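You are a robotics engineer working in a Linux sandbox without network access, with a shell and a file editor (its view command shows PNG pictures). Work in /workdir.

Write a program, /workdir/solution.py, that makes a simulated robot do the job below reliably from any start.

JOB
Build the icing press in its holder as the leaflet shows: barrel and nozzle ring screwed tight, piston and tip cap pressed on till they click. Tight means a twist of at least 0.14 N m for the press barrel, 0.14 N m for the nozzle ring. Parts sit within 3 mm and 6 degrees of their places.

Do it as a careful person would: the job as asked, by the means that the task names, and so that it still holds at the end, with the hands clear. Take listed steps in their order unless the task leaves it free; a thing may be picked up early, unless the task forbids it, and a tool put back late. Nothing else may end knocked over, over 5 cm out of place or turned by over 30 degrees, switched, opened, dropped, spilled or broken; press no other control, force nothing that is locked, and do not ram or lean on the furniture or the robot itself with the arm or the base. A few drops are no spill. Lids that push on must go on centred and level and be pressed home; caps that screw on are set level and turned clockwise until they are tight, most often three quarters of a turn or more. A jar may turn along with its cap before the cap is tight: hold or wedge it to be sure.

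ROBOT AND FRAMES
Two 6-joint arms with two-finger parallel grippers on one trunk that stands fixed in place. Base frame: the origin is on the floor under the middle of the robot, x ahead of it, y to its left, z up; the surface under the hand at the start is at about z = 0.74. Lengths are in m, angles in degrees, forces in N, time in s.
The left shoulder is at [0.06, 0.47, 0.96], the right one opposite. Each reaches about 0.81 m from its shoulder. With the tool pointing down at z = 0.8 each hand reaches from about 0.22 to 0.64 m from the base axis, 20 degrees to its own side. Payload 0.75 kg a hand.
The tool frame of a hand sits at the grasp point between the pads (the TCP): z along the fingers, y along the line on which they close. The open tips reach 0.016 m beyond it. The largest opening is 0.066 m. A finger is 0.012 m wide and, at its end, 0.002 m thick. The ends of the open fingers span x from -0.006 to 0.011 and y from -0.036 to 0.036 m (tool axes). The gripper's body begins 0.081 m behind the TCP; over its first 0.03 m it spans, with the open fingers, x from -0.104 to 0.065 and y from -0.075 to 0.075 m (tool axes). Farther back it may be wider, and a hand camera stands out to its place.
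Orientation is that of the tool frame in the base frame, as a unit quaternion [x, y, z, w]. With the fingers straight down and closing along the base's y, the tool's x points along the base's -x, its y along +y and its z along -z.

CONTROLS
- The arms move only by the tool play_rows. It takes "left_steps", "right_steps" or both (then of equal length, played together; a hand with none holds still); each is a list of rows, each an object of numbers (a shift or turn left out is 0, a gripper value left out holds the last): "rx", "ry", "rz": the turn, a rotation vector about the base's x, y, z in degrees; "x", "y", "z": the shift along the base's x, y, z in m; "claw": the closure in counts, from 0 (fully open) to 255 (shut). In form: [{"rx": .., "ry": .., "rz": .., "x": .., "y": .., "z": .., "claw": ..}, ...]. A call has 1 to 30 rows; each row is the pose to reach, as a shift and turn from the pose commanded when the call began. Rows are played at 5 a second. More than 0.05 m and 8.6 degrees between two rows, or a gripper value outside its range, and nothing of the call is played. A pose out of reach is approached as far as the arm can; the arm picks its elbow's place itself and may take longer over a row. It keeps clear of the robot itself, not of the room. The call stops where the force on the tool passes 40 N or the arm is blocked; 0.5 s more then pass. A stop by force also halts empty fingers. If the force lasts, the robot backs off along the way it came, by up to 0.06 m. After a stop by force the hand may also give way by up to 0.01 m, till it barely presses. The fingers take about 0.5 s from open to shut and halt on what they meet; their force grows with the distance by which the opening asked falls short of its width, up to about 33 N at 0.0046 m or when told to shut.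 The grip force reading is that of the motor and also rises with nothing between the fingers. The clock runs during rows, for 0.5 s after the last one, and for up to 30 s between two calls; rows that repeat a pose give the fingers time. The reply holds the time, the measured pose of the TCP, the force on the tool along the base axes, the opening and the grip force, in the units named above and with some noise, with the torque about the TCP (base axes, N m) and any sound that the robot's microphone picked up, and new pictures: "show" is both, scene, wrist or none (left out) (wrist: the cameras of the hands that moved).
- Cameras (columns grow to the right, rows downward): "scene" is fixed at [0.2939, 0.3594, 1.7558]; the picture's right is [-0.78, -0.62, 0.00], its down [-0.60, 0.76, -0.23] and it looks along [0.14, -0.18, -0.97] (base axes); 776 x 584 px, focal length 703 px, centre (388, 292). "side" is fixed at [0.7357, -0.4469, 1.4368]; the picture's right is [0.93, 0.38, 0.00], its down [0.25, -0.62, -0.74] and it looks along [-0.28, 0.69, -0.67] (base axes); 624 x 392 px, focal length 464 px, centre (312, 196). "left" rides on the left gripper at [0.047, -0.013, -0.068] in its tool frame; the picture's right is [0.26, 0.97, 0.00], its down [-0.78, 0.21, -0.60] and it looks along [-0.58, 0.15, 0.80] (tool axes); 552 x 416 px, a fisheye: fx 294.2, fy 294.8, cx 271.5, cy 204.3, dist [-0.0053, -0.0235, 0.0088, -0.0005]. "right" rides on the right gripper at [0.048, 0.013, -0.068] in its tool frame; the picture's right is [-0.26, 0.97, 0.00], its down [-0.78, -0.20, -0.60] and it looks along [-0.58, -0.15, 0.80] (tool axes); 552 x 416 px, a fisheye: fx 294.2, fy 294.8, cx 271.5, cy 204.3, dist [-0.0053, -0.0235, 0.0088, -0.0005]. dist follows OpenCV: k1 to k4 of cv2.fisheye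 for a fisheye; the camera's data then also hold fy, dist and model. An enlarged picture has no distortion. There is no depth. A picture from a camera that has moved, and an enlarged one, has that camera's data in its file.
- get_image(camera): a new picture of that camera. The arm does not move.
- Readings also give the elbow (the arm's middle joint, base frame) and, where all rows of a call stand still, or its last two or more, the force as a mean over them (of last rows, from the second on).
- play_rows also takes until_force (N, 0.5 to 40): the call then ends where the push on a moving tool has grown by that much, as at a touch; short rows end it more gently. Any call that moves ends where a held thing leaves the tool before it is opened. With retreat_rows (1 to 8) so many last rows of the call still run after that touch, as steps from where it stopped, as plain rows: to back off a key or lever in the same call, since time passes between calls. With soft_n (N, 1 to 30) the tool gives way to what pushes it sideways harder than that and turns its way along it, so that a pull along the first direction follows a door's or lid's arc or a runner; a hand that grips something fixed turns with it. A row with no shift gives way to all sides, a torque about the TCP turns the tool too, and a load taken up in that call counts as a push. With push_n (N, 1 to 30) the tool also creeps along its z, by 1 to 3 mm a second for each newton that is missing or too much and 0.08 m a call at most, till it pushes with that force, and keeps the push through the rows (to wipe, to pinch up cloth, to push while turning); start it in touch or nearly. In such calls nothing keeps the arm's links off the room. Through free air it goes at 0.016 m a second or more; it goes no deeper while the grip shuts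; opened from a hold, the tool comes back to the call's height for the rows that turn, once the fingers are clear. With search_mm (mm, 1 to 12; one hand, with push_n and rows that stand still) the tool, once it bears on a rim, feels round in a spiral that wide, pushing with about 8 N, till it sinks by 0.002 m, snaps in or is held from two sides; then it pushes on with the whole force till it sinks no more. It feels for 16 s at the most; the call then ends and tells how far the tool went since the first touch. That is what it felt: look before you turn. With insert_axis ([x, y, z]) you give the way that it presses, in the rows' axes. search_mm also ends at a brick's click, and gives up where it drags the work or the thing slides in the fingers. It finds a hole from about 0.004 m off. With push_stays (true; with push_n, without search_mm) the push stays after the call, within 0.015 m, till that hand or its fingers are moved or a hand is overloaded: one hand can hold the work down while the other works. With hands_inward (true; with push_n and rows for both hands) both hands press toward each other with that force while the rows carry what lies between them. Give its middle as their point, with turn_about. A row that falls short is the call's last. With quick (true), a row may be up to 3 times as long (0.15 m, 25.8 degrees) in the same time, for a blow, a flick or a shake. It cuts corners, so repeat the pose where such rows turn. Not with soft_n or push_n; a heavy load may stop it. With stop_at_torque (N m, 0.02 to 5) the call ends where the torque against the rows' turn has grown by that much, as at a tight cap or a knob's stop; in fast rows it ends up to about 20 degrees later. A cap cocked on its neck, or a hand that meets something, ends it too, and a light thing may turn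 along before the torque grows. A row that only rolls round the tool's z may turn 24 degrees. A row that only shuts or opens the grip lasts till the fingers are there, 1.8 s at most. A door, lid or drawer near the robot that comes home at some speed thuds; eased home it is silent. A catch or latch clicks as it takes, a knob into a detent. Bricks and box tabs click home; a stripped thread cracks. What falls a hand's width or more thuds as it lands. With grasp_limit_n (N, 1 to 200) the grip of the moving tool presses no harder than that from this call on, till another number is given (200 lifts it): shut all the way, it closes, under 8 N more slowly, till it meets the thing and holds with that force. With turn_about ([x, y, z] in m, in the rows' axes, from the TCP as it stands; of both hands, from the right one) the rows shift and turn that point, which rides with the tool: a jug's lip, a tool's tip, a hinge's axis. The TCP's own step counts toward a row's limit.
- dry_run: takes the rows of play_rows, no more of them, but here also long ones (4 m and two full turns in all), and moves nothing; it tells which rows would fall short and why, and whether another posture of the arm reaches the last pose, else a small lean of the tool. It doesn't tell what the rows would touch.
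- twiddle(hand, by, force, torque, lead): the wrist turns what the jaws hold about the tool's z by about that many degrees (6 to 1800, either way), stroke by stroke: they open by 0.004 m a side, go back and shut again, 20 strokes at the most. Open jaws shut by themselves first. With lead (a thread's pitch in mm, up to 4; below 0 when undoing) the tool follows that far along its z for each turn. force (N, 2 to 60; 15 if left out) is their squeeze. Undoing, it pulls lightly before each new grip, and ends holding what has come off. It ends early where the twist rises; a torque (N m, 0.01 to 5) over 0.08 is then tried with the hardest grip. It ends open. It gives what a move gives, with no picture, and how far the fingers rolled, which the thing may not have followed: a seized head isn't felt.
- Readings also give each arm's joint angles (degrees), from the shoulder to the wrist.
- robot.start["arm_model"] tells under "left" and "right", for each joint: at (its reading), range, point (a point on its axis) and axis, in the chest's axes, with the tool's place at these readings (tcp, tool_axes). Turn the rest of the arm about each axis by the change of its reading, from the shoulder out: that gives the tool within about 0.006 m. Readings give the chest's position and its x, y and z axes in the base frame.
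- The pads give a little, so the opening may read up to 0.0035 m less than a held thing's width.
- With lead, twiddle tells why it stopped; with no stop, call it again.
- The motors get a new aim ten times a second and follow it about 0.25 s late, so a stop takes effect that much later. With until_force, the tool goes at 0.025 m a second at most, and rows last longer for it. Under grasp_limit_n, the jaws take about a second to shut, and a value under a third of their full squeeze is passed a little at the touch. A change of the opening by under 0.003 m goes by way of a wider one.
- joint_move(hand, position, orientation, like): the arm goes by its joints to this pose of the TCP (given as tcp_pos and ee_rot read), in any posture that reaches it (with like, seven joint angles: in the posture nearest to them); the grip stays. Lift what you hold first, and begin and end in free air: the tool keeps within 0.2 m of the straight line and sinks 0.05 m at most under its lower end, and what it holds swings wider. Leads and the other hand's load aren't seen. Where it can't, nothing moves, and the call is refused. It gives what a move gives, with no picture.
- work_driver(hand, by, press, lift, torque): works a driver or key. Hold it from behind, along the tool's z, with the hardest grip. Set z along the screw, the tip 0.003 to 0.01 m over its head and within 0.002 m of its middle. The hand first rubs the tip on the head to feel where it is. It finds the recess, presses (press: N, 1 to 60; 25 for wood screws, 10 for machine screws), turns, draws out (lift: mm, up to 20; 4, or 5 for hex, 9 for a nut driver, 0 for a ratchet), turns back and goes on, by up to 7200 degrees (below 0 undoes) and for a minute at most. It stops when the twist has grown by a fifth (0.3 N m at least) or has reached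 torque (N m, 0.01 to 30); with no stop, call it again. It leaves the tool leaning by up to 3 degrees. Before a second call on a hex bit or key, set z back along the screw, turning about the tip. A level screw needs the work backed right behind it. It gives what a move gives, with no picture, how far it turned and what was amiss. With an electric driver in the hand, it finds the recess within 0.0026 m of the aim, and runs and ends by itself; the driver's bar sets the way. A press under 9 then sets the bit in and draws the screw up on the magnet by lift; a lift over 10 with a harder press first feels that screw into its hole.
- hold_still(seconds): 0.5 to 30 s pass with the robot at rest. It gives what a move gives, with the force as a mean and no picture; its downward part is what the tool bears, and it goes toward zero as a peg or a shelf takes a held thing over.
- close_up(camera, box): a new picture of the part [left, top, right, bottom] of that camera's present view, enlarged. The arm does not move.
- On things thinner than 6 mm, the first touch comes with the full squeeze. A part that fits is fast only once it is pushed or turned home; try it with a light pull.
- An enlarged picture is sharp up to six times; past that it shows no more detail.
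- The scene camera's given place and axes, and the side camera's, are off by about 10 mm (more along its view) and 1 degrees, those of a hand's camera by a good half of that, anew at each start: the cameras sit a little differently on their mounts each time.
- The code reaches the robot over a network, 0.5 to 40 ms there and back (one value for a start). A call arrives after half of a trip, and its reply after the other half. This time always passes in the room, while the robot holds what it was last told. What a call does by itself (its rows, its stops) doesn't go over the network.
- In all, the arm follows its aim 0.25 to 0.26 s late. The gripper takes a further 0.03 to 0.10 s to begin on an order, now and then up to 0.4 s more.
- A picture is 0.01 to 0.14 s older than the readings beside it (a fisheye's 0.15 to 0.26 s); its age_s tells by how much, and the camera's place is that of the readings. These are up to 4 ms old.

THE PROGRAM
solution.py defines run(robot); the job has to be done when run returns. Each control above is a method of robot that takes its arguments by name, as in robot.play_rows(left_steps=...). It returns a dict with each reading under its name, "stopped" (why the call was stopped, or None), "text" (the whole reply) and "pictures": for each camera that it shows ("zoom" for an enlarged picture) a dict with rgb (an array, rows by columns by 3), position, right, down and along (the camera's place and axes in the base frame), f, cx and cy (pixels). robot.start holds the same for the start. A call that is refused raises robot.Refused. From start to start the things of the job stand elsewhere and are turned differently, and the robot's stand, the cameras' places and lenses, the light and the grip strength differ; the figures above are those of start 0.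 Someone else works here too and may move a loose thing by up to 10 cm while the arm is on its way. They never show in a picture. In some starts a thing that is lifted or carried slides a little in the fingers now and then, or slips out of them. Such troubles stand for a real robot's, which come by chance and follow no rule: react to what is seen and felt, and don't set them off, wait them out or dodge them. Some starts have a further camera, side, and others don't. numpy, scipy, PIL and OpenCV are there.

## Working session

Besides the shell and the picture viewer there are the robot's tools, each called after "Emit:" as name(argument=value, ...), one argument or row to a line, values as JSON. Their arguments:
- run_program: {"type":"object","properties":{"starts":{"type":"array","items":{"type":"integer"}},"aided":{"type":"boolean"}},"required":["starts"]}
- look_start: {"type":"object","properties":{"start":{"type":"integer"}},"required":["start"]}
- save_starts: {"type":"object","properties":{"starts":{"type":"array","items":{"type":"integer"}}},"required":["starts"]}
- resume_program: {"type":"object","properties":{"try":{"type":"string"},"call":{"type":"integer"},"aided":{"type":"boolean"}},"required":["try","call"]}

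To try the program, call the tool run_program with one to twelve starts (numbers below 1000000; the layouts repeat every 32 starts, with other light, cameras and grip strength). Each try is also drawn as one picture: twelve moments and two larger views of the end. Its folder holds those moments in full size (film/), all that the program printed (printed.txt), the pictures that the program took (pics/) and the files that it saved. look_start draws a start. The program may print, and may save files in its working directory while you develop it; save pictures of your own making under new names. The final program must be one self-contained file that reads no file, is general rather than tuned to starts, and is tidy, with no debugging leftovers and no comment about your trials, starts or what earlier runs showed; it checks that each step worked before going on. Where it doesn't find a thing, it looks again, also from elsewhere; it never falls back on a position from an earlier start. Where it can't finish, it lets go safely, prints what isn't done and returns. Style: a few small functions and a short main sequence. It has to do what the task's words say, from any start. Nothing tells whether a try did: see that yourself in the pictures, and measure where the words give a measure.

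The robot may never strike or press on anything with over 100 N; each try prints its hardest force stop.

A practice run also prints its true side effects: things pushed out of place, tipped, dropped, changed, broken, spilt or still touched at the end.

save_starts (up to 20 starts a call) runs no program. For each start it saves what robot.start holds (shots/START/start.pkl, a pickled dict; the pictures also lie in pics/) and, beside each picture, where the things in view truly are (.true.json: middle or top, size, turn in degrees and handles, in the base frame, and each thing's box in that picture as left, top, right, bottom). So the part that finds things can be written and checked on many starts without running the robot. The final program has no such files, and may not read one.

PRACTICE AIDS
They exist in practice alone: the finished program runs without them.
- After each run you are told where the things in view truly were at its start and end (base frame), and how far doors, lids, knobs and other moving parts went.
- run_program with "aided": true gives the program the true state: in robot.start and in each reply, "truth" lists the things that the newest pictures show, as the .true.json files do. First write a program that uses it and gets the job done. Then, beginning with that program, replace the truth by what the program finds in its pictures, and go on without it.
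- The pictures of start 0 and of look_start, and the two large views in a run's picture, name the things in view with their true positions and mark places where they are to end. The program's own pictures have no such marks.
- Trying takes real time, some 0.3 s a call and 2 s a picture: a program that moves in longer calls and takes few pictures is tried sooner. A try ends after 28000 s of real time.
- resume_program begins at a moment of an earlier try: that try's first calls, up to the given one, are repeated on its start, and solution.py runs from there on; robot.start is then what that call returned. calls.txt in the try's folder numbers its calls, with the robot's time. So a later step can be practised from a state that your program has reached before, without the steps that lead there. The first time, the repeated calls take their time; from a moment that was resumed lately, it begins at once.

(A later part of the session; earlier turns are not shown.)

```bash
cd /workdir && cat src/c_vision.py
```

```text
# ---------------------------------------------------------------- pictures and edge fitting

class View:
    """A picture together with the frame of the camera that took it."""

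    def __init__(self, picture, camera):
        self.camera, self.rgb = camera, picture["rgb"]
        self.lab = cv2.cvtColor(self.rgb.astype(np.float32) / 255, cv2.COLOR_RGB2Lab)
        self.focal = np.array([picture["f"], picture.get("fy", picture["f"])])
        self.centre = np.array([picture["cx"], picture["cy"]]) - 0.5
        self.fisheye = picture["dist"] if picture.get("model") == "fisheye" else None
        self.size = np.array(self.lab.shape[1::-1])

    def project(self, points):
        p = apply(inv(self.camera.T), points)
        if self.fisheye is None:
            return self.centre + self.focal * p[..., :2] / np.maximum(p[..., 2:], 1e-4)
        angle = np.arctan2(norm(p[..., :2], axis=-1, keepdims=True), p[..., 2:])
        bend = np.polyval([*self.fisheye[::-1], 1], np.minimum(angle, 1.5) ** 2)
        return self.centre + self.focal * unit(p[..., :2]) * angle * bend

    def ray(self, pixel):
        """Direction in the room of a pixel."""
        flat = (np.asarray(pixel) - self.centre) / self.focal
        if self.fisheye is not None:
            angle = norm(flat)
            for _ in range(5):
                angle = norm(flat) / np.polyval([*self.fisheye[::-1], 1], angle ** 2)
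            flat = unit(flat) * np.tan(angle)
        return self.camera.T[:3, :3] @ unit(np.r_[flat, 1])

    def on_level(self, pixel, height):
        eye, ray = self.camera.T[:3, 3], self.ray(pixel)
        return eye + ray * (height - eye[2]) / min(ray[2], -0.02)

    def shows(self, pixels):
        inside = ((pixels > 3) & (pixels < self.size - 4)).all(-1)
        return inside if self.fisheye is None else inside & (norm((pixels - self.centre) / self.focal, axis=-1) < 1)

    def scale(self, points):
        """Pixels per metre at these points."""
        return self.focal[0] / norm(points - self.camera.T[:3, 3], axis=-1)


def hidden(points, eye, bodies):
    mask = np.zeros(len(points), bool)
    rays = unit(points - eye)
    for body in bodies:
        T = body.T
        for solid in body.solids:
            middle = apply(T, solid.middle) - eye
            near = middle @ middle - (rays @ middle) ** 2 < solid.radius ** 2
            if near.any():
                mask[near] |= solid.hides(apply(inv(T), points[near]), apply(inv(T), eye))
    return mask


class Trace:
    """The edges of one body that a view should show, and the picture's edges found near them."""

    def __init__(self, view, body, others=()):
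        self.view, self.body = view, body
        eye = view.camera.T[:3, 3]
        rows = np.vstack([solid.contour(apply(inv(body.T), eye)) for solid in body.solids])
        keep = np.flatnonzero((rows[:, 10] > 0) & view.shows(view.project(apply(body.T, rows[:, :3]))))
        self.keep = keep[~hidden(apply(body.T, rows[keep, 6:9]), eye, {body, *others})]
        self.points, self.tangents, self.blur = rows[self.keep, :3], rows[self.keep, 3:6], rows[self.keep, 9]
        self.pixels = self.now()
        along = unit(view.project(apply(body.T, self.points + 0.1 * MM * self.tangents)) - self.pixels)
        self.normals = along[:, ::-1] * [1, -1]
        self.scale = view.scale(apply(body.T, self.points))

    def now(self):
        return self.view.project(apply(self.body.T, self.points))

    def measure(self, reach):
        """Finds the picture's edges within reach (m) across each sample: their offsets (px) and clearness."""
        scale = np.median(self.scale)
        step = max(reach * scale / 12, 0.6)
        smooth = cv2.GaussianBlur(self.view.lab, (0, 0), max(0.6 * step, 0.7))
        across = self.pixels[:, None] + (step * np.arange(-14, 15))[:, None] * self.normals[:, None]
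        along = (self.normals[:, ::-1] * [1, -1])[:, None] * max(0.25 * MM * scale, 0.7)
        strip = np.mean([cv2.remap(smooth, (across + k * along).astype(np.float32), None, cv2.INTER_LINEAR,
                                   borderMode=cv2.BORDER_REPLICATE) for k in range(-2, 3)], 0)
        slope = norm(strip[:, 2:] - strip[:, :-2], axis=-1) / min(step, 1)
        before, peak, after = slope[:, :-2], slope[:, 1:-1], slope[:, 2:]
        grain = 0.3 + 3 * np.quantile(slope, 0.3)
        is_edge = (peak > before) & (peak >= after) & (peak > grain)
        self.offsets = step * (np.arange(-12, 13) + is_edge * (after - before) / (4 * peak - 2 * (before + after) + 1e-9))
        self.clearness = is_edge * peak ** 2 / (peak ** 2 + 3 * grain ** 2) * np.sqrt(peak / (peak.max(1, keepdims=True) + 1e-9))
        return self

    def misfit(self, slack):
        """For each sample, the way (m) to the likeliest edge, and how far that edge is believed."""
        moved = dot(self.now() - self.pixels, self.normals)
        gaps = (self.offsets - moved[:, None]) / self.scale[:, None]
        belief = self.clearness * np.exp(-0.5 * (gaps / self.spread(slack)[:, None]) ** 2)
        best = np.arange(len(gaps)), belief.argmax(1)
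        return gaps[best], belief[best] / (belief[best] + 0.15)

    def spread(self, slack):
        return np.sqrt(slack ** 2 + self.blur ** 2 + (0.6 / self.scale) ** 2)

    def slopes(self, frames):
        """How the samples move across their edges (m) with a small twist of each frame."""
        points = apply(self.body.T, self.points)
        pixels = self.view.project(points)
        pull = np.stack([dot(self.view.project(points + 1e-5 * axis) - pixels, self.normals)
                         for axis in np.eye(3)], 1) / (1e-5 * self.scale[:, None])
        columns = []
        for frame in frames:
            sign, T = self.body.rides_on(frame) - self.view.camera.rides_on(frame), frame.T
            columns += [sign * pull @ T[:3, :3], sign * np.cross(points - T[:3, 3], pull) @ T[:3, :3]]
        return np.hstack(columns)


def doubt(place, turn):
    """Covariance of a pose, from standard deviations in mm and degrees (one value, or one for each axis)."""
    return np.diag(np.r_[np.ones(3) * place * MM, np.ones(3) * turn * DEG] + 1e-6) ** 2


def fit(views, bodies, doubts, others=(), reaches=(3, 1.2), believed=None):
    """Moves the frames in doubts, which are believed to lie about where they are, till the bodies match the views.

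    Leaves in each frame its remaining doubt, and in each body how many edge samples were in sight and the share seen.
    """
    frames = list(doubts)
    before = [(believed or {}).get(frame, frame.local) for frame in frames]
    stiffness = block_diag(*(inv(doubts[frame]) for frame in frames))
    for reach in np.array(reaches) * MM:
        traces = [Trace(view, body, [*bodies, *others]) for view in views for body in bodies]
        traces = [trace.measure(reach) for trace in traces if len(trace.points) > 3]
        for slack in reach * np.array([0.5, 0.35, 0.25, 0.18, 0.14, 0.14]):
            drift = np.concatenate([twist(inv(old) @ frame.local) for old, frame in zip(before, frames)])
            normal, pull = stiffness.copy(), -stiffness @ drift
            for trace in traces:
                gaps, belief = trace.misfit(slack)
                slopes, weight = trace.slopes(frames), 0.3 * belief / trace.spread(slack) ** 2
                normal += slopes.T @ (slopes * weight[:, None])
                pull += slopes.T @ (weight * gaps)
            for frame, step in zip(frames, np.linalg.solve(normal, pull).reshape(-1, 6)):
                frame.local = frame.local @ pose(step[:3], step[3:])
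    for i, frame in enumerate(frames):
        frame.doubt = inv(normal)[6 * i:6 * i + 6, 6 * i:6 * i + 6]
    for body in bodies:
        belief = np.concatenate([[]] + [trace.misfit(0.2 * MM)[1] for trace in traces if trace.body is body])
        body.in_sight, body.seen = len(belief), (belief > 0.5).sum() / (len(belief) + 8)


class EdgeMap:
    """A view's edges at a coarse grain (px), sorted by direction, for sliding outlines over."""

    def __init__(self, view, grain):
        self.grain = max(grain, 1)
        small = cv2.resize(cv2.GaussianBlur(view.lab, (0, 0), 0.6 * self.grain), None,
                           fx=1 / self.grain, fy=1 / self.grain, interpolation=cv2.INTER_LINEAR)
        gx, gy = cv2.Sobel(small, -1, 1, 0) / 4, cv2.Sobel(small, -1, 0, 1) / 4
        across = np.array([norm(gx * np.cos(a) + gy * np.sin(a), axis=-1) for a in np.arange(12) * 15 * DEG])
        strongest = across.max(0)
        level = 2 + 1.5 * cv2.GaussianBlur(strongest, (0, 0), 3)
        self.maps = ((across - 1.5 * np.roll(across, 6, 0)).clip(0) / (strongest + level)).astype(np.float32)

    def slide(self, traces, reach):
        """The best score of the traces' outline within reach (px), and the shift (px) that gives it."""
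        cells = np.rint((np.vstack([t.pixels for t in traces]) + 0.5) / self.grain - 0.5).astype(int)
        normals = np.vstack([t.normals for t in traces])
        turns = np.rint(np.arctan2(normals[:, 1], normals[:, 0]) / (15 * DEG)).astype(int) % 12
        n, (_, height, width) = int(reach / self.grain) + 1, self.maps.shape
        total = np.zeros((2 * n + 1, 2 * n + 1), np.float32)
        for (x, y), turn in zip(cells.tolist(), turns.tolist()):
            x0, y0, x1, y1 = max(x - n, 0), max(y - n, 0), min(x + n + 1, width), min(y + n + 1, height)
            total[y0 - y + n:y1 - y + n, x0 - x + n:x1 - x + n] += self.maps[turn, y0:y1, x0:x1]
        _, score, _, best = cv2.minMaxLoc(total)
        return score / (len(cells) + 10), (np.array(best) - n) * self.grain


def slide_body(view, body, starts, reach, grain):
    """Puts the body where, at the same height and within reach (m) of one of the poses, it matches best."""
    scale = view.scale(starts[0][:3, 3])
    edges, results = EdgeMap(view, grain * scale), []
    for start in starts:
        body.put(start)
        trace = Trace(view, body)
        if len(trace.points):
            score, shift = edges.slide([trace], reach * scale)
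            middle = apply(start, trace.points.mean(0))
            results.append((score, pose(view.on_level(view.project(middle) + shift, middle[2]) - middle) @ start))
    score, best = max(results, key=lambda result: result[0], default=(0, starts[0]))
    body.put(best)
    return score


def slide_camera(view, carrier, bodies, others, reach, grain, rolls=(0,)):
    """Turns the frame that carries the camera, by up to reach (rad), till the bodies match best."""
    start, eye, middle = carrier.T, view.camera.T[:3, 3], np.mean([body.T[:3, 3] for body in bodies], 0)
    edges, results = EdgeMap(view, grain * view.scale(middle)), []
    for roll in rolls:
        carrier.put(pose(eye, roll * unit(middle - eye)) @ pose(-eye) @ start)
        score, shift = edges.slide([Trace(view, body, [*bodies, *others]) for body in bodies], reach * view.focal[0])
        turn = np.cross(view.ray(view.project(middle) + shift), unit(middle - eye))
        results.append((score, pose(eye, turn) @ pose(-eye) @ carrier.T))
    score, best = max(results, key=lambda result: result[0])
    carrier.put(best)
    return score


def camera_pose(picture):
    T = pose(picture["position"])
    T[:3, :3] = Rotation.from_matrix(np.c_[picture["right"], picture["down"], picture["along"]]).as_matrix()
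    return T
```

```bash
cd /workdir && cat src/d_arm.py src/e_bench.py
```

```text
# ---------------------------------------------------------------- the arms

UPPER, FORE, HAND = 0.30585, 0.3, 0.19975
SENSE, CRANK = {"left": [-1, 1, 1, -1, 1, -1], "right": 1}, np.array([0, 11.228, -11.228, 0, 0, 0]) * DEG
LOWEST, HIGHEST = np.array([[-165, -85, 16, -165, 14, -166], [165, 79, 160, 165, 121, 166]]) * DEG
SLACK = np.array([0.19, 0.62, 0.42, 0.12, 0.1, 0.18]) * DEG
STIFFNESS = np.array([200, 200, 240, 30, 30, 10])
OPEN, TIP = 66 * MM, np.array([4.3, 0, 16]) * MM
FINGERS = {s: [Block([(x, s * y, z) for x, z, ys in ((-0.8, 16, (0, 1.05)), (9.4, 16, (0, 1.05)), (-23.15, -48, (6.07, 28.3)),
                                                     (22.4, -48, (6.07, 28.3))) for y in ys], SOFT)] for s in (1, -1)}
KNUCKLES = {s: [Block([(x, s * y, z) for x, z, thick in ((0, -32, 21), (20, -32, 21), (33, -47, 26), (33, -81, 27), (0, -81, 27))
                       for y in (2, thick)]), box((-29, 20), (2 * s, 27 * s), (-81, -46))] for s in (1, -1)}


class Setback(Exception):
    """A step did not work out."""


def links(shoulder, q):
    """Poses of the upper arm, the forearm and the tool."""
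    upper = pose(shoulder, (0, 0, q[0])) @ pitched(q[1])
    fore = upper @ pose((0, 0, UPPER), (0, q[2], 0))
    return upper, fore, fore @ pose((0, 0, FORE), (0, 0, q[3])) @ pitched(q[4]) @ pose((0, 0, HAND), (0, 0, q[5]))


def joints(shoulder, T):
    """Joint angles, elbow up, for a pose of the tool; one out of reach is approached."""
    wrist = T[:3, 3] - HAND * T[:3, 2] - shoulder
    elbow = np.arccos(min((wrist @ wrist - UPPER ** 2 - FORE ** 2) / (2 * UPPER * FORE), np.cos(12 * DEG)))
    lift = np.arctan2(norm(wrist[:2]), wrist[2]) - np.arctan2(FORE * np.sin(elbow), UPPER + FORE * np.cos(elbow))
    swing = np.arctan2(wrist[1], wrist[0])
    R = (yawed(swing) @ pitched(lift + elbow)).T @ T
    return np.array([swing, lift, elbow, np.arctan2(R[1, 2], R[0, 2]), np.arccos(R[2, 2].clip(-1, 1)), np.arctan2(R[2, 1], -R[2, 0])])


def levers(shoulder, q, point):
    """How a point of the tool shifts, and how the tool turns, with each joint (columns)."""
    upper, fore, tool = links(shoulder, q)
    wrist = apply(fore, (0, 0, FORE))
    axes = np.array([(0, 0, 1), upper[:3, 1], fore[:3, 1], fore[:3, 2], (fore @ yawed(q[3]))[:3, 1], tool[:3, 2]])
    return np.c_[np.cross(axes, point - np.array([shoulder, shoulder, fore[:3, 3], wrist, wrist, wrist])), axes].T


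def stride(a, b):
    """The step between two postures as a share of the longest that a row may make."""
    step = twist(inv(links((0, 0, 0), a)[2]) @ links((0, 0, 0), b)[2])
    return max(norm(step[:3]) / 0.047, norm(step[3:]) / (8.2 * DEG))


def sag(q):
    """How far the arm's weight bends each joint away from its aim."""
    fore = FORE * np.sin(q[1] + q[2]) + 0.4 * HAND * np.sin(q[1] + q[2] + q[4])
    return np.array([0, 2.3 * (fore + UPPER * np.sin(q[1])), 1.9 * fore, 0, 0, 0]) * DEG


def derivative(T, varied):
    """Twists that lead from a pose to each of several poses, per 1e-4 of whatever was varied."""
    return np.array([twist(inv(T) @ other) for other in varied]).T / 1e-4


class Arm:
    """One arm. It learns from its camera how the tool's true pose differs from the read one, and steers by that."""

    ERROR = np.r_[[2.5 * DEG] * 6, 0.7, 0.7, [12 * MM] * 3, [1 * MM] * 3, [0.5 * DEG] * 3]
    DRIFT = np.r_[[0.15 * DEG] * 6, 0, 0, [0.6 * MM] * 3, [0] * 6]

    def __init__(self, robot, side):
        self.robot, self.side, start = robot, side, robot.start
        self.shoulder = np.add(start["chest position"], start["arm_model"][side]["point"][1])
        self.error, self.error_doubt = 0 * self.ERROR, np.diag(self.ERROR ** 2)
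        self.tool, self.point, self.trim, self.lean = Frame(pose()), TIP, np.zeros(6), np.zeros(6)
        self.q = self.aim = self.meant = None
        self.fingers = [Frame(pose(), self.tool, FINGERS[s], "finger") for s in (1, -1)]
        self.hand = self.fingers + [Frame(pose(), finger, KNUCKLES[s]) for finger, s in zip(self.fingers, (1, -1))]
        self.read(start)
        self.camera = Frame(inv(self.tool.T) @ camera_pose(start["pictures"][side]), self.tool)

    def true_pose(self, q, error=None):
        e = self.error if error is None else error
        bent = q + e[:6] + np.r_[0, e[6:8], 0, 0, 0] * sag(q)
        return links(self.shoulder + e[8:11], bent)[2] @ pose(e[11:14], e[14:])

    def joints_for(self, T):
        """The readings at which the tool truly has this pose."""
        e = self.error
        q = bent = joints(self.shoulder + e[8:11], T @ inv(pose(e[11:14], e[14:]))) - e[:6]
        for _ in range(2):
            q = bent - np.r_[0, e[6:8], 0, 0, 0] * sag(q)
        return q

    def doubt(self):
        slopes = self.error_slopes()
        return slopes @ self.error_doubt @ slopes.T

    def error_slopes(self):
        return derivative(self.true_pose(self.q), [self.true_pose(self.q, self.error + 1e-4 * e) for e in np.eye(len(self.error))])

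    def learn(self):
        """Takes the tool's freshly fitted pose into the error model."""
        for _ in range(3):
            gain = self.error_doubt @ self.error_slopes().T @ inv(self.doubt())
            self.error = self.error + gain @ twist(inv(self.true_pose(self.q)) @ self.tool.T)
        self.error_doubt = self.error_doubt - gain @ (self.doubt() - self.tool.doubt - doubt(0.3, 0.1)) @ gain.T

    def read(self, reply):
        q = np.delete(reply[f"{self.side}_joint angles"], 2) * SENSE[self.side] * DEG + CRANK
        T = links(self.shoulder, q)[2]
        q += np.linalg.pinv(levers(self.shoulder, q, T[:3, 3])[:3]) @ (reply[f"{self.side}_tcp_pos"] - T[:3, 3])
        if self.q is not None:
            self.error_doubt = self.error_doubt + np.diag(self.DRIFT ** 2) * min(norm(q - self.q), 1)
        self.q, self.width, self.reply = q, reply[f"{self.side}_gripper_width"], reply
        self.force, self.torque = np.array(reply[f"{self.side}_ft_force"]), np.array(reply[f"{self.side}_ft_torque"])
        self.tool.put(self.true_pose(q))
        for finger, s in zip(self.fingers, (1, -1)):
            finger.local = pose((0, s * self.width / 2, 0))
        if reply["stopped"]:
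            self.aim = self.meant = q
            raise Setback(f"the {self.side} arm stopped: {reply['stopped']}")

    def reset_aim(self, q):
        """A move by the joints, after which the commanded pose is known."""
        T = links(self.shoulder, q)[2]
        self.read(self.robot.joint_move(hand=self.side, position=T[:3, 3].tolist(),
                                        orientation=Rotation.from_matrix(T[:3, :3]).as_quat().tolist()))
        self.aim, self.meant = q, self.q

    def play(self, aims, claw=None, **options):
        """Commands these joint angles one after the other."""
        for first in range(0, len(aims), 30):
            start, rows = links(self.shoulder, self.aim)[2], []
            for aim in aims[first:first + 30]:
                self.aim = aim.clip(LOWEST - 2 * DEG, HIGHEST + 2 * DEG)
                T = links(self.shoulder, self.aim)[2]
                step = np.r_[T[:3, 3] - start[:3, 3], twist(T @ inv(start))[3:] / DEG]
                rows.append(dict(zip(("x", "y", "z", "rx", "ry", "rz"), step.tolist())) | ({} if claw is None else {"claw": claw}))
            self.read(self.robot.play_rows(**{f"{self.side}_steps": rows}, **options))

    def glide(self, path, push=0.0, claw=None, **options):
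        """Goes through these readings, aiming ahead of them by what weight and friction take, and by push."""
        aims = [self.aim]
        for q in np.add(path, self.trim):
            way = q - self.meant
            self.lean = (self.lean + way / (0.06 * DEG)).clip(-1, 1)
            count = 1 + int(max(abs(way)[:3].sum() / 3.6, abs(way).sum() / 8) / DEG)
            aims += [p - sag(p) + SLACK * self.lean + push for p in np.linspace(self.meant, q, count + 1)[1:]]
            self.meant = q
        self.play([q for a, b in zip(aims, aims[1:]) for q in np.linspace(a, b, 2 + int(stride(a, b)))[1:]], claw, **options)

    def miss(self, goal):
        """The shift of the working point, and the turn, that are left to this pose of the tool."""
        return apply(goal, self.point) - apply(self.tool.T, self.point), twist(goal @ inv(self.tool.T))[3:]

    def correct(self, shift, turn):
        turn = turn - turn.clip(-0.25 * DEG, 0.25 * DEG)
        step = np.linalg.solve(levers(self.shoulder, self.q, apply(links(self.shoulder, self.q)[2], self.point)), np.r_[shift, turn])
        self.trim = (self.trim + 0.6 * step).clip(-DEG, DEG)

    def settle(self, goal, within=0.4 * MM, tries=10):
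        """Corrects in free air till the working point is in line with the goal."""
        for _ in range(tries):
            self.glide([self.joints_for(goal)])
            shift, turn = self.miss(goal)
            if norm(shift * [1, 1, 0.5]) < within and norm(turn) < 0.4 * DEG + 12 * within:
                break
            self.correct(shift, turn)

    def rest(self, claw=None, rows=1, **options):
        """Takes the lead over friction out of the aim, so that the arm stands still."""
        self.lean *= 0
        self.glide([self.meant - self.trim] * rows, claw=claw, **options)

    def relax(self):
        """Aims where the arm is, so that it pushes no longer."""
        self.meant = self.q + self.trim
        self.rest()

    def open(self, width):
        self.rest(int(np.clip(255 * (1 - width / OPEN), 0, 255)), rows=4)

    def push_for(self, force):
        """By how much the aim has to lead for the working point to exert this force."""
        return force @ levers(self.shoulder, self.q, apply(links(self.shoulder, self.q)[2], self.point))[:3] / STIFFNESS


# ---------------------------------------------------------------- what is where

class Bench:
    """The robot and what it knows about the things on the table."""

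    def __init__(self, robot):
        self.robot = robot
        self.arms = [Arm(robot, side) for side in ("left", "right")]
        self.things = {name: Frame(pose(), None, solids, name) for name, solids in SOLIDS.items()}
        self.holder, self.clutter = self.things["holder"], np.zeros((0, 3))

    def picture(self, name, camera):
        reply = self.robot.get_image(camera=name)
        return View(reply["pictures"][name], camera)

    def close_up(self, name, view, points, margin):
        """An enlarged view of these points and a margin (m) round them."""
        pixels = view.project(points)
        half = np.ptp(pixels, axis=0) / 2 + margin * view.scale(points).max()
        half = view.size * np.clip((half / view.size).max(), 1 / 12, 0.49)
        middle = ((pixels.min(0) + pixels.max(0)) / 2).clip(half, view.size - half)
        frame = np.r_[middle - half, middle + half].astype(int).tolist()
        return View(self.robot.close_up(camera=name, box=frame)["pictures"]["zoom"], view.camera)

    def leeway(self, thing):
        """How far a thing may be from where it is believed to be."""
        if thing is self.holder:
            return doubt((0.5, 0.5, 0.05), (0, 0, 0.4))
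        if thing.rides_on(self.holder):
            return doubt((0.7, 0.7, 0.7), (0.7, 0.7, 1))
        return doubt(2.5, 5) if thing.parent else doubt((3, 3, 0.05), (0, 0, 3))

    def look(self, arm, *targets, doubts=None):
        """Fits the hand and all things to what the hand's camera shows, with a closer look at each target."""
        arm.rest()
        things = list(self.things.values())
        wide = self.picture(arm.side, arm.camera)
        doubts = {arm.tool: arm.doubt()} | {thing: self.leeway(thing) for thing in things} | (doubts or {})
        believed = {frame: frame.local for frame in doubts}
        spread = np.sqrt(np.diag(doubts[arm.tool])) @ [1.5, 1.5, 1.5, 0.3, 0.3, 0.3]
        if spread > 0.8 * DEG:
            standing = [thing for thing in things if not thing.rides_on(arm.tool)]
            slide_camera(wide, arm.tool, standing, arm.hand, 2.5 * spread, 3 * MM, spread * np.linspace(-1.5, 1.5, 7))
            fit([wide], standing, {arm.tool: doubts[arm.tool]}, arm.hand, (12, 6), believed)
        views = [wide] + [self.close_up(arm.side, wide, corners(target), 5 * MM) for target in targets]
        fit([wide], things, doubts, arm.hand, (6, 3), believed)
        fit(views, things, doubts, arm.hand, (2, 1.2), believed)
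        if sum(thing.seen > 0.5 for thing in things if not thing.parent):
            arm.learn()
        else:
            for frame in doubts:
                frame.local = believed[frame]
        return views


def corners(thing):
    return apply(thing.T, np.vstack([solid.corner for solid in thing.solids]))


def find_mount(bench, arm):
    """Finds how the camera sits on the hand from where it sees the fingers."""
    view, given = bench.picture(arm.side, arm.camera), arm.camera.local
    edges = EdgeMap(view, 4)

    def match(shift):
        arm.camera.local = given @ pose(np.array(shift) * MM)
        return edges.slide([Trace(view, finger, arm.hand) for finger in arm.fingers], 7)[0]

    match(max((s for s in itertools.product(range(-12, 13, 4), repeat=3) if np.abs(s).sum() <= 24), key=match))
    fit([view], arm.fingers, {arm.camera: doubt((4, 4, 8), 0.4)}, arm.hand, (8, 6, 4, 3, 2, 1.5, 1), {arm.camera: given})


def facing(arm, bearing, distance, height, turn=0.0, tilt=0.0):
    """A pose of the tool, told as seen from the shoulder."""
    return (pose((*arm.shoulder[:2], height), (0, 0, bearing)) @ pose((distance, 0, 0), (0, 0, turn)) @ pitched(np.pi - tilt))


def parked(arm):
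    return facing(arm, np.sign(arm.shoulder[1]) * 15 * DEG, 0.22, 1.02)


def calibrate(bench, arm):
    """Looks over the table from a few places, to learn the arm's errors before it goes near anything."""
    way = np.mean([thing.place for thing in bench.things.values()] + [bench.holder.place] * 5, 0) - arm.shoulder
    bearing, distance = np.arctan2(way[1], way[0]), norm(way[:2])
    for swing, short, height, turn, tilt in ((0, 0.22, 1.02, 0, 0), (-14, 0.16, 0.98, 40, 0), (14, 0.2, 0.96, -45, 15)):
        goal = facing(arm, bearing + swing * DEG, np.clip(distance - short, 0.25, 0.5), height, turn * DEG, tilt * DEG)
        arm.glide([arm.joints_for(goal)])
        bench.look(arm, bench.holder)
```

```bash
cd /workdir && cat src/g_plan.py src/h_steps.py dev/hooks.py dev/x1.py dev/x3.py
```

```text
# ---------------------------------------------------------------- choosing grasps and ways

TILTS = np.array([0, 12, 24, 34, 44, -12, -24, -34]) * DEG
TURNS = np.arange(24) * 15 * DEG
PALM = np.array([[-30, -77, -111, 45, 77, -81], [35, -33, -111, 74, 33, -64], [-106, -50, -160, 0, 50, -95],
                 [-48, -48, -245, 48, 48, -111]]) * MM
FINGER = np.array([[-8, 0, -5, 14, 10, 16], [-17, 0, -28, 19, 20, -5], [-29, 0, -81, 33, 29, -28]]) * MM
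FOREARM = np.array([[-50, -50, -50, 50, 50, 330]]) * MM
SPARE = 16 * MM


def grasp(part, tilt, turn):
    """The tool's pose in the frame of the part that it holds."""
    nip = TIP + [3.6 * MM * np.clip(tilt / (25 * DEG), -1, 1), 0, 0]
    return pose((0, 0, part.grip + 1.5 * MM * abs(np.sin(tilt))), (0, 0, turn)) @ pitched(np.pi - tilt) @ pose(-nip)


def obstacles(bench, but):
    points = np.vstack([bench.clutter] + [outside(thing) for thing in bench.things.values() if thing not in but])
    return points[np.unique(np.rint(points / (8 * MM)), axis=0, return_index=True)[1]]


def outside(thing):
    """Points all over a thing."""
    points = np.vstack([solid.corner[::2] for solid in thing.solids])
    return apply(thing.T, np.vstack([points * [1, 1, share] for share in (1, 0.75, 0.5)]))


def gap(boxes, points):
    """The least distance between boxes (rows of two opposite corners) and points."""
    beyond = np.maximum(boxes[:, None, :3] - points, points - boxes[:, None, 3:])
    return (norm(beyond.clip(0), axis=-1) + beyond.max(-1).clip(None, 0)).min(initial=1)


def room(arm, q, width, points, load=()):
    """How far the arm, and the points of a load in its hand, stay from the points and from the table."""
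    T, fore = arm.true_pose(q), links(arm.shoulder + arm.error[8:11], q + arm.error[:6])[1]
    near = apply(inv(T), points[norm(points - apply(T, (0, 0, -0.1)), axis=1) < 0.25])
    gaps = [gap(PALM, near), gap(FINGER, np.c_[near[:, 0], abs(near[:, 1]) - width / 2, near[:, 2]]) + 5 * MM,
            gap(FOREARM, apply(inv(fore), points[points[:, 2] > TABLE + 0.06])),
            np.minimum(PALM[:, :3] * T[2, :3], PALM[:, 3:] * T[2, :3]).sum(1).min() + T[2, 3] - TABLE + 5 * MM]
    if len(load):
        gaps.append(gap(np.r_[load.min(0), load.max(0)][None], near))
    return min(gaps)


def strain(arm, T, width, points, rise):
    """What speaks against working with the tool at this pose and up to rise above it; over 100 rules it out."""
    low, high = arm.joints_for(T), arm.joints_for(up(rise) @ T)
    margin = min((np.minimum(low, high) - LOWEST).min(), (HIGHEST - np.maximum(low, high)).min()) / DEG
    if margin < 0 or abs(high - low).max() > 60 * DEG:
        return 1000.0
    free = room(arm, low, width, points) / MM
    return (8 * np.exp(-margin / 5) + 8 * np.exp((20 * DEG - min(low[2], high[2], low[4])) / (12 * DEG))
            + 150 * np.exp(-max(free, -5) / 5) + abs(low[3]) + 0.5 * abs(low[5]))


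def strains(arm, part, where, points, rise):
    """Strain for each tilt and turn of the grasp on a part that stands at this pose."""
    width = min(part.width + SPARE, OPEN)
    return np.array([[strain(arm, where @ grasp(part, tilt, turn), width, points, rise) + 3 * abs(tilt) for turn in TURNS]
                     for tilt in TILTS])


def best_grasp(part, taking, leaving):
    """Strain, tilt and turn of the best grasp, from the strains at both ends of a carry."""
    leaving = np.minimum(leaving, np.roll(leaving, len(TURNS) // 2, 1)) if part.name == "head" else leaving.min(1, keepdims=True)
    i, j = np.unravel_index((taking + leaving).argmin(), taking.shape)
    return (taking + leaving)[i, j], TILTS[i], TURNS[j]


def free_spots(points, radius):
    """A few places between the arms where there is room to put something down."""
    grid = np.array([(x, y, TABLE) for x in np.arange(0.25, 0.53, 0.02) for y in np.arange(-0.2, 0.21, 0.02)])
    free = norm(grid[:, None, :2] - points[:, :2], axis=-1).min(1) - radius
    worth, spots = 2 * np.minimum(free, 0.06) - np.hypot(grid[:, 0] - 0.06, abs(grid[:, 1]) + 0.47), []
    for i in np.argsort(-worth):
        if free[i] > 0.015 and len(spots) < 6 and all(norm(grid[i] - spot) > 0.07 for spot in spots):
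            spots.append(grid[i])
    return spots


def plan_carry(bench, thing, seat, rise):
    """Arm, grasp and goal of the next carry: the seat if one arm can do it all, else a spot for taking it anew."""
    part, points = PARTS[thing.name], obstacles(bench, [thing])
    taking = {arm: strains(arm, part, thing.T, points, 0.06) for arm in bench.arms}
    leaving = {arm: strains(arm, part, seat, points, rise) for arm in bench.arms}
    plans = [(*best_grasp(part, taking[arm], leaving[arm]), arm, None) for arm in bench.arms]
    first, second = (min(bench.arms, key=lambda arm: table[arm].min()) for table in (taking, leaving))
    if min(plan[0] for plan in plans) > 30:
        radius = norm((corners(thing) - thing.place)[:, :2], axis=1).max()
        for spot in free_spots(points, radius):
            there = {arm: strains(arm, part, pose(spot), points, 0.06) for arm in {first, second}}
            for k in range(len(TURNS) // 2 if thing.name == "head" else 1):
                cost, tilt, turn = best_grasp(part, taking[first], np.roll(there[first], -k, 1))
                cost += 15 + best_grasp(part, np.roll(there[second], -k, 1), leaving[second])[0]
                plans.append((cost, tilt, turn, first, pose(spot, (0, 0, TURNS[k]))))
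    cost, tilt, turn, arm, spot = min(plans, key=lambda plan: plan[0])
    if cost > 200:
        raise Setback(f"no arm can bring the {thing.name} to its place")
    return arm, grasp(part, tilt, turn), spot


def best_heading(bench, arm, thing, goal, rise):
    """The turn about the upright at which the held thing is best brought to the goal."""
    points, held = obstacles(bench, [thing]), inv(thing.local)
    return min((0, np.pi) if thing.name == "head" else TURNS,
               key=lambda turn: strain(arm, goal @ yawed(turn) @ held, min(arm.width + SPARE, OPEN), points, rise))


def travel(bench, arm, goal):
    """Takes the tool up, across and down to a pose, high enough to clear everything."""
    held = [thing for thing in bench.things.values() if thing.parent is arm.tool]
    points, load = obstacles(bench, held), apply(inv(arm.tool.T), corners(held[0])) if held else ()

    def above(T, height):
        return arm.joints_for(up(height - T[2, 3]) @ T).clip(LOWEST, HIGHEST)

    def merit(height):
        way = np.linspace(above(arm.tool.T, height), above(goal, height), 20)
        return min(0.035, *(room(arm, q, arm.width, points, load) for q in way)) - 0.02 * height

    lowest = max(arm.tool.place[2], goal[2, 3])
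    height = max(np.arange(lowest, max(1.12, lowest + 0.01), 0.03), key=merit)
    arm.glide([above(arm.tool.T, z) for z in np.linspace(arm.tool.place[2], height, 4)[1:]]
              + [above(goal, z) for z in np.linspace(height, goal[2, 3], 4)])


# ---------------------------------------------------------------- handling

def slide_to(arm, goal, step=8 * MM, within=1.2 * MM):
    """Takes the tool straight up or down to the pose, in short corrected steps."""
    height = arm.tool.place[2] - goal[2, 3]
    for rest in np.linspace(height, 0, 2 + int(abs(height) / step))[1:]:
        arm.settle(up(rest) @ goal, within, 4)


def take(bench, arm, thing, hold):
    """Picks a thing up from the table."""
    part = PARTS[thing.name]
    over = HEIGHT[thing.name] - part.grip
    arm.open(part.width + SPARE)
    travel(bench, arm, up(over + 50 * MM) @ thing.T @ hold)
    bench.look(arm, thing)
    arm.settle(up(over + 15 * MM) @ thing.T @ hold, 2 * MM)
    bench.look(arm, thing)
    slide_to(arm, up(2 * MM) @ thing.T @ hold)
    arm.settle(thing.T @ hold, 0.7 * MM)
    arm.rest(255, rows=3, grasp_limit_n=20)
    thing.put(thing.T, arm.tool)
    slide_to(arm, up(30 * MM) @ arm.tool.T, 16 * MM, 3 * MM)
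    bench.look(arm, thing)


def lower(arm, goal):
    """Lets the held thing down toward the tool's goal till it rests. Gives how far above the goal that is."""
    height = arm.tool.place[2] - goal[2, 3]
    while height > -12 * MM:
        height -= 2.5 * MM
        if arm.settle(up(height) @ goal, 1.0 * MM, 3, 6.0):
            break
    return arm.tool.place[2] - goal[2, 3]


def bring(bench, arm, thing, goal, entry, *targets):
    """Carries the held thing over the goal (a frame), lines it up just above where it enters, and lets it down."""
    heading = yawed(best_heading(bench, arm, thing, goal.T, entry + 25 * MM))

    def tool_goal():
        return upright(goal.T) @ heading @ inv(thing.local)

    travel(bench, arm, up(entry + 25 * MM) @ tool_goal())
    bench.look(arm, thing, *targets)
    arm.settle(up(entry + 8 * MM) @ tool_goal(), 1.5 * MM)
    bench.look(arm, thing, *targets)
    arm.settle(up(entry + 2 * MM) @ tool_goal())
    return lower(arm, tool_goal())


def upright(T):
    return pose(T[:3, 3], (0, 0, np.arctan2(T[1, 0], T[0, 0])))


def let_go(bench, arm, thing, base):
    thing.put(thing.T, base)
    arm.open(PARTS[thing.name].width + SPARE)
    slide_to(arm, up(HEIGHT[thing.name] - PARTS[thing.name].grip + 15 * MM) @ arm.tool.T, within=2 * MM)
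    bench.look(arm, thing, doubts={thing: doubt((2, 2, 3), 3)})


def park(bench, arm):
    if norm(arm.tool.place - parked(arm)[:3, 3]) > 0.06:
        travel(bench, arm, parked(arm))


def fetch(bench, part):
    """Brings a part onto its seat, by way of the table if need be, and keeps hold of it."""
    thing, base = bench.things[part.name], bench.things[part.base]
    seat = Frame(up(part.seat), base)
    built = [other for other in bench.things.values() if other.parent and other.rides_on(bench.holder)]
    entry = max([5 * MM] + [other.place[2] + HEIGHT[other.name] - seat.place[2] for other in built])
    while True:
        arm, hold, spot = plan_carry(bench, thing, upright(seat.T), entry + 25 * MM)
        for other in bench.arms:
            if other is not arm:
                park(bench, other)
        take(bench, arm, thing, hold)
        if spot is None:
            return arm, bring(bench, arm, thing, seat, entry, base)
        bring(bench, arm, thing, Frame(spot), 0)
        let_go(bench, arm, thing, None)

# ---- development hooks
import time as _t, pickle as _pk, os as _os
_LOG=open('log.txt','w',buffering=1); _T0=_t.time(); _S=dict(n=0,calls=0,truth={},t=0)
np.set_printoptions(formatter={'float':lambda x:f'{x:.1f}'},linewidth=250)
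NAMES={'press holder':'holder','plunger':'plunger','winged press head':'head','piston':'piston','piston seal':'seal','press barrel':'barrel','star nozzle':'nozzle','nozzle ring':'ring','tip cap':'cap'}
def log(*a): print(f"[{_S['calls']} {_S['t']:.0f}s r{_t.time()-_T0:.0f}]",*a,file=_LOG)
def mmdeg(T): return twist(T)/np.r_[[MM]*3,[DEG]*3]
def lean(T): return np.r_[T[:3,3]/MM,T[:2,2]/DEG]
def draw(view,bodies,others=(),size=460):
    tr=[Trace(view,b,[*bodies,*others]) for b in bodies]; tr=[t.measure(1.2*MM) for t in tr if len(t.points)>3]
    k=size/view.size.max()
    im=cv2.warpAffine(view.rgb,np.array([[k,0,0],[0,k,0]]),(size,size),flags=cv2.INTER_CUBIC)
    for t in tr:
        g,b=t.misfit(.2*MM)
        for u,ok in zip(t.pixels,b>.5): cv2.circle(im,tuple(np.rint(u*k*16).astype(int).tolist()),14,(0,255,0) if ok else (255,0,255),-1,cv2.LINE_AA,4)
    return im
class Spy:
    def __init__(s,r): s._r=r; s.start=r.start; s.Refused=r.Refused; s.note(r.start)
    def note(s,o):
        for t in o.get('truth') or []: _S['truth'][NAMES.get(t['name'],t['name'])]=t
        _S['t']=o.get('time_s',_S['t'])
        x={k:v for k,v in o.items() if not k.startswith(('left','right','chest')) and k not in('text','time_s','truth','pictures','arm_model') and v}
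        if x: log('REPLY',x)
    def __getattr__(s,n):
        def f(**k):
            o=getattr(s._r,n)(**k); _S['calls']+=1; s.note(o); return o
        return f
def _wrap(owner,name,after):
    g=owner if isinstance(owner,dict) else None
    if g is not None and name not in g: return
    f=g[name] if g is not None else getattr(owner,name)
    def w(*a,**k):
        r=f(*a,**k); after(r,*a,**k); return r
    if g is not None: g[name]=w
    else: setattr(owner,name,w)
def _tr(th):
    t=_S['truth'].get(th.name);h=_S['truth'].get('holder')
    return f" TRUE {(np.array(t['centre'][:2])-h['centre'][:2])/MM} z{(t['foot_top_z'][0]-TABLE)/MM:.0f} tilt{t['tilt']}" if t and h else ''
def _look(views,b,arm,*targets,**k):
    _S['n']+=1; o=pose(-b.holder.place)
    log(f"look{_S['n']}",arm.side[0],f'w{arm.width/MM:.1f}',' | '.join(f"{t.name} {t.seen:.2f}/{t.in_sight} {lean(o@t.T)}"+(f" inhand {lean(t.local)}" if t.parent is arm.tool else '')+_tr(t) for t in targets),' '.join(f'{t.name[:3]}{t.seen:.1f}' for t in b.things.values() if t.in_sight>25 and t.seen<.5))
    if views:
        _os.makedirs('dbg',exist_ok=True)
        cv2.imwrite(f"dbg/{_S['n']}.jpg",np.hstack([draw(v,[*b.things.values(),*arm.fingers],arm.hand) for v in views])[...,::-1])
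_wrap(Bench,'look',_look)
G=globals()
_wrap(G,'calibrate',lambda r,b,a:log('calib',a.side,a.error[:6]/DEG,a.error[6:8],a.error[8:14]/MM,a.error[14:]/DEG))
_wrap(G,'find_mount',lambda r,b,a:log('mount',a.side,mmdeg(a.camera.local),[float(round(f.seen,2)) for f in a.fingers]))
_wrap(G,'plan_carry',lambda r,b,t,*a:log('PLAN',t.name,r[0].side,f'tilt {np.degrees(np.arcsin(-r[1][2,0])):.0f}',r[0].joints_for(t.T@r[1])/DEG,None if r[2] is None else mmdeg(r[2])))
_wrap(G,'lower',lambda r,a,*x,**k:log(f'lowered {r/MM:.1f}',a.reply[a.side+'_ft_force']))
def seed(bench):
    for c in('side','scene'): bench.robot.get_image(camera=c)
    th=_S['truth']
    for n,f in bench.things.items():
        t=th[n];f.put(pose([*t['centre'][:2],t['foot_top_z'][0]],(0,0,t['yaw']*DEG)))
    for n,f in bench.things.items():
        if f.place[2]>TABLE+.01: f.put(f.T,bench.things[PARTS[n].base])
    P=[np.array([(.19,y,.8) for y in np.arange(-.6,.6,.02)])]
    for n in('cake tin','biscuit tin'):
        if n in th: P.append(round_axis(.11,0,np.arange(30)*.21)+[*th[n]['centre'][:2],.85])
    if 'press leaflet' in th:
        t=th['press leaflet'];P.append(apply(pose(t['centre'],(0,0,(t['yaw']+90)*DEG)),[(s*.09,y,s*.13) for s in np.linspace(-1,1,14) for y in np.linspace(-.22,.22,20)]))
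    bench.clutter=np.vstack(P)
def _frames(b): return {**b.things,**{a.side:a.tool for a in b.arms},**{a.side+'cam':a.camera for a in b.arms}}
def checkpoint(b,tag):
    fr=_frames(b);nm={id(f):n for n,f in fr.items()}
    st=dict(fr={n:(f.local,nm.get(id(f.parent))) for n,f in fr.items()},clutter=b.clutter,truth=_S['truth'],calls=_S['calls'],
            arms=[{k:v for k,v in vars(a).items() if isinstance(v,(np.ndarray,float))} for a in b.arms])
    _pk.dump(st,open(f"ck{_S['calls']}.pkl",'wb'));log('CHECKPOINT',tag)
def restore(robot,path):
    st=_pk.load(open(path,'rb'));sp=Spy(robot);real=sp.start;sp.start=_pk.load(open('/workdir/shots/0/start.pkl','rb'));b=Bench(sp);fr=_frames(b)
    for n,(T,p) in st['fr'].items(): fr[n].local,fr[n].parent=T,fr.get(p)
    b.clutter=st['clutter'];_S['truth']=st['truth'];_S['calls']=st['calls'];r=sp.hold_still(seconds=.5)
    for a,v in zip(b.arms,st['arms']): vars(a).update(v);a.read(r)
    return b
_wrap(G,'fetch',lambda r,b,p:checkpoint(b,p.name))
_PL=open('plays.txt','w',buffering=1)
_wrap(Arm,'play',lambda r,a,*x,**k:print(_S['calls'],int(a.side=='right'),*np.r_[a.aim/DEG,a.q/DEG,a.force,a.torque,a.width/MM,a.reply[a.side+'_grasp_force'],a.tool.place/MM].round(3),file=_PL))
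def run(robot):
    bench=Bench(Spy(robot))
    for arm in bench.arms: arm.reset_aim(arm.joints_for(parked(arm)))
    seed(bench)
    for arm in bench.arms[::-1]:
        arm.rest();find_mount(bench,arm);calibrate(bench,arm)
        if arm.side=='right': park(bench,arm)
    for n in ('plunger','head','piston','seal','barrel'):
        p=PARTS[n];arm,h=fetch(bench,p)
        th=bench.things[n];z0=th.place.copy()
        if p.fastening=='screw': break
        if p.fastening=='press':
          for F in (3,6,9,12,15,18,21,24,27):
            arm.play([arm.lead(arm.q)+arm.wrench_aim(th.place,np.array([0,0,-F]))])
            log('press',F,(th.place-z0)/MM,arm.force,list(arm.torque),(arm.aim-arm.q)/DEG)
            if arm.reply.get('heard'): break
        let_go(bench,arm,th,bench.things[p.base])
    bench.look(arm,th)
def run(robot):
    b=restore(robot,'/workdir/runs/012_start14/ck363.pkl');a=b.arms[0];a.meant=a.q;th=b.things['barrel'];seal=b.things['seal']
    a.point=th.local[:3,3];H=upright(th.T);H[:3,3]=0
    def goal(off,z): return pose(np.r_[seal.place[:2]+off,TABLE+z*MM])@H@inv(th.local)
    p=robot.get_image(camera='side')['pictures']['side'];v=View(p,Frame(camera_pose(p)));ims=[]
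    def snap(): ims.append(b.close_up('side',v,corners(seal),.03).rgb)
    off=np.array([-.3,-1.2])*MM
    a.settle(goal(off,133),.5*MM,20);snap()
    g=goal(off,130)
    for F in (0,3,6,9,12,15,18,21,24):
        a.glide([a.joints_for(g)],a.push_for(np.array([0,0,-F])));log(F,(th.place-seal.place)/MM,a.force,a.torque*100)
        if th.place[2]<TABLE+.127: break
    snap();cv2.imwrite('z.png',np.hstack(ims)[...,::-1])
    if th.place[2]>TABLE+.127:
        a.settle(goal(off,131),.8*MM)
        o=robot.play_rows(left_steps=[{}]*10,push_n=12,search_mm=3);log(o['text'][-500:]);a.read(o);log(th.place/MM,a.force)
    else:
        for z in range(124,64,-3):
            g=goal(off,z);a.glide([a.joints_for(g)]);log(z,(th.place-b.holder.place)/MM,a.force,a.torque*100)
            if a.force[2]>10: break
```

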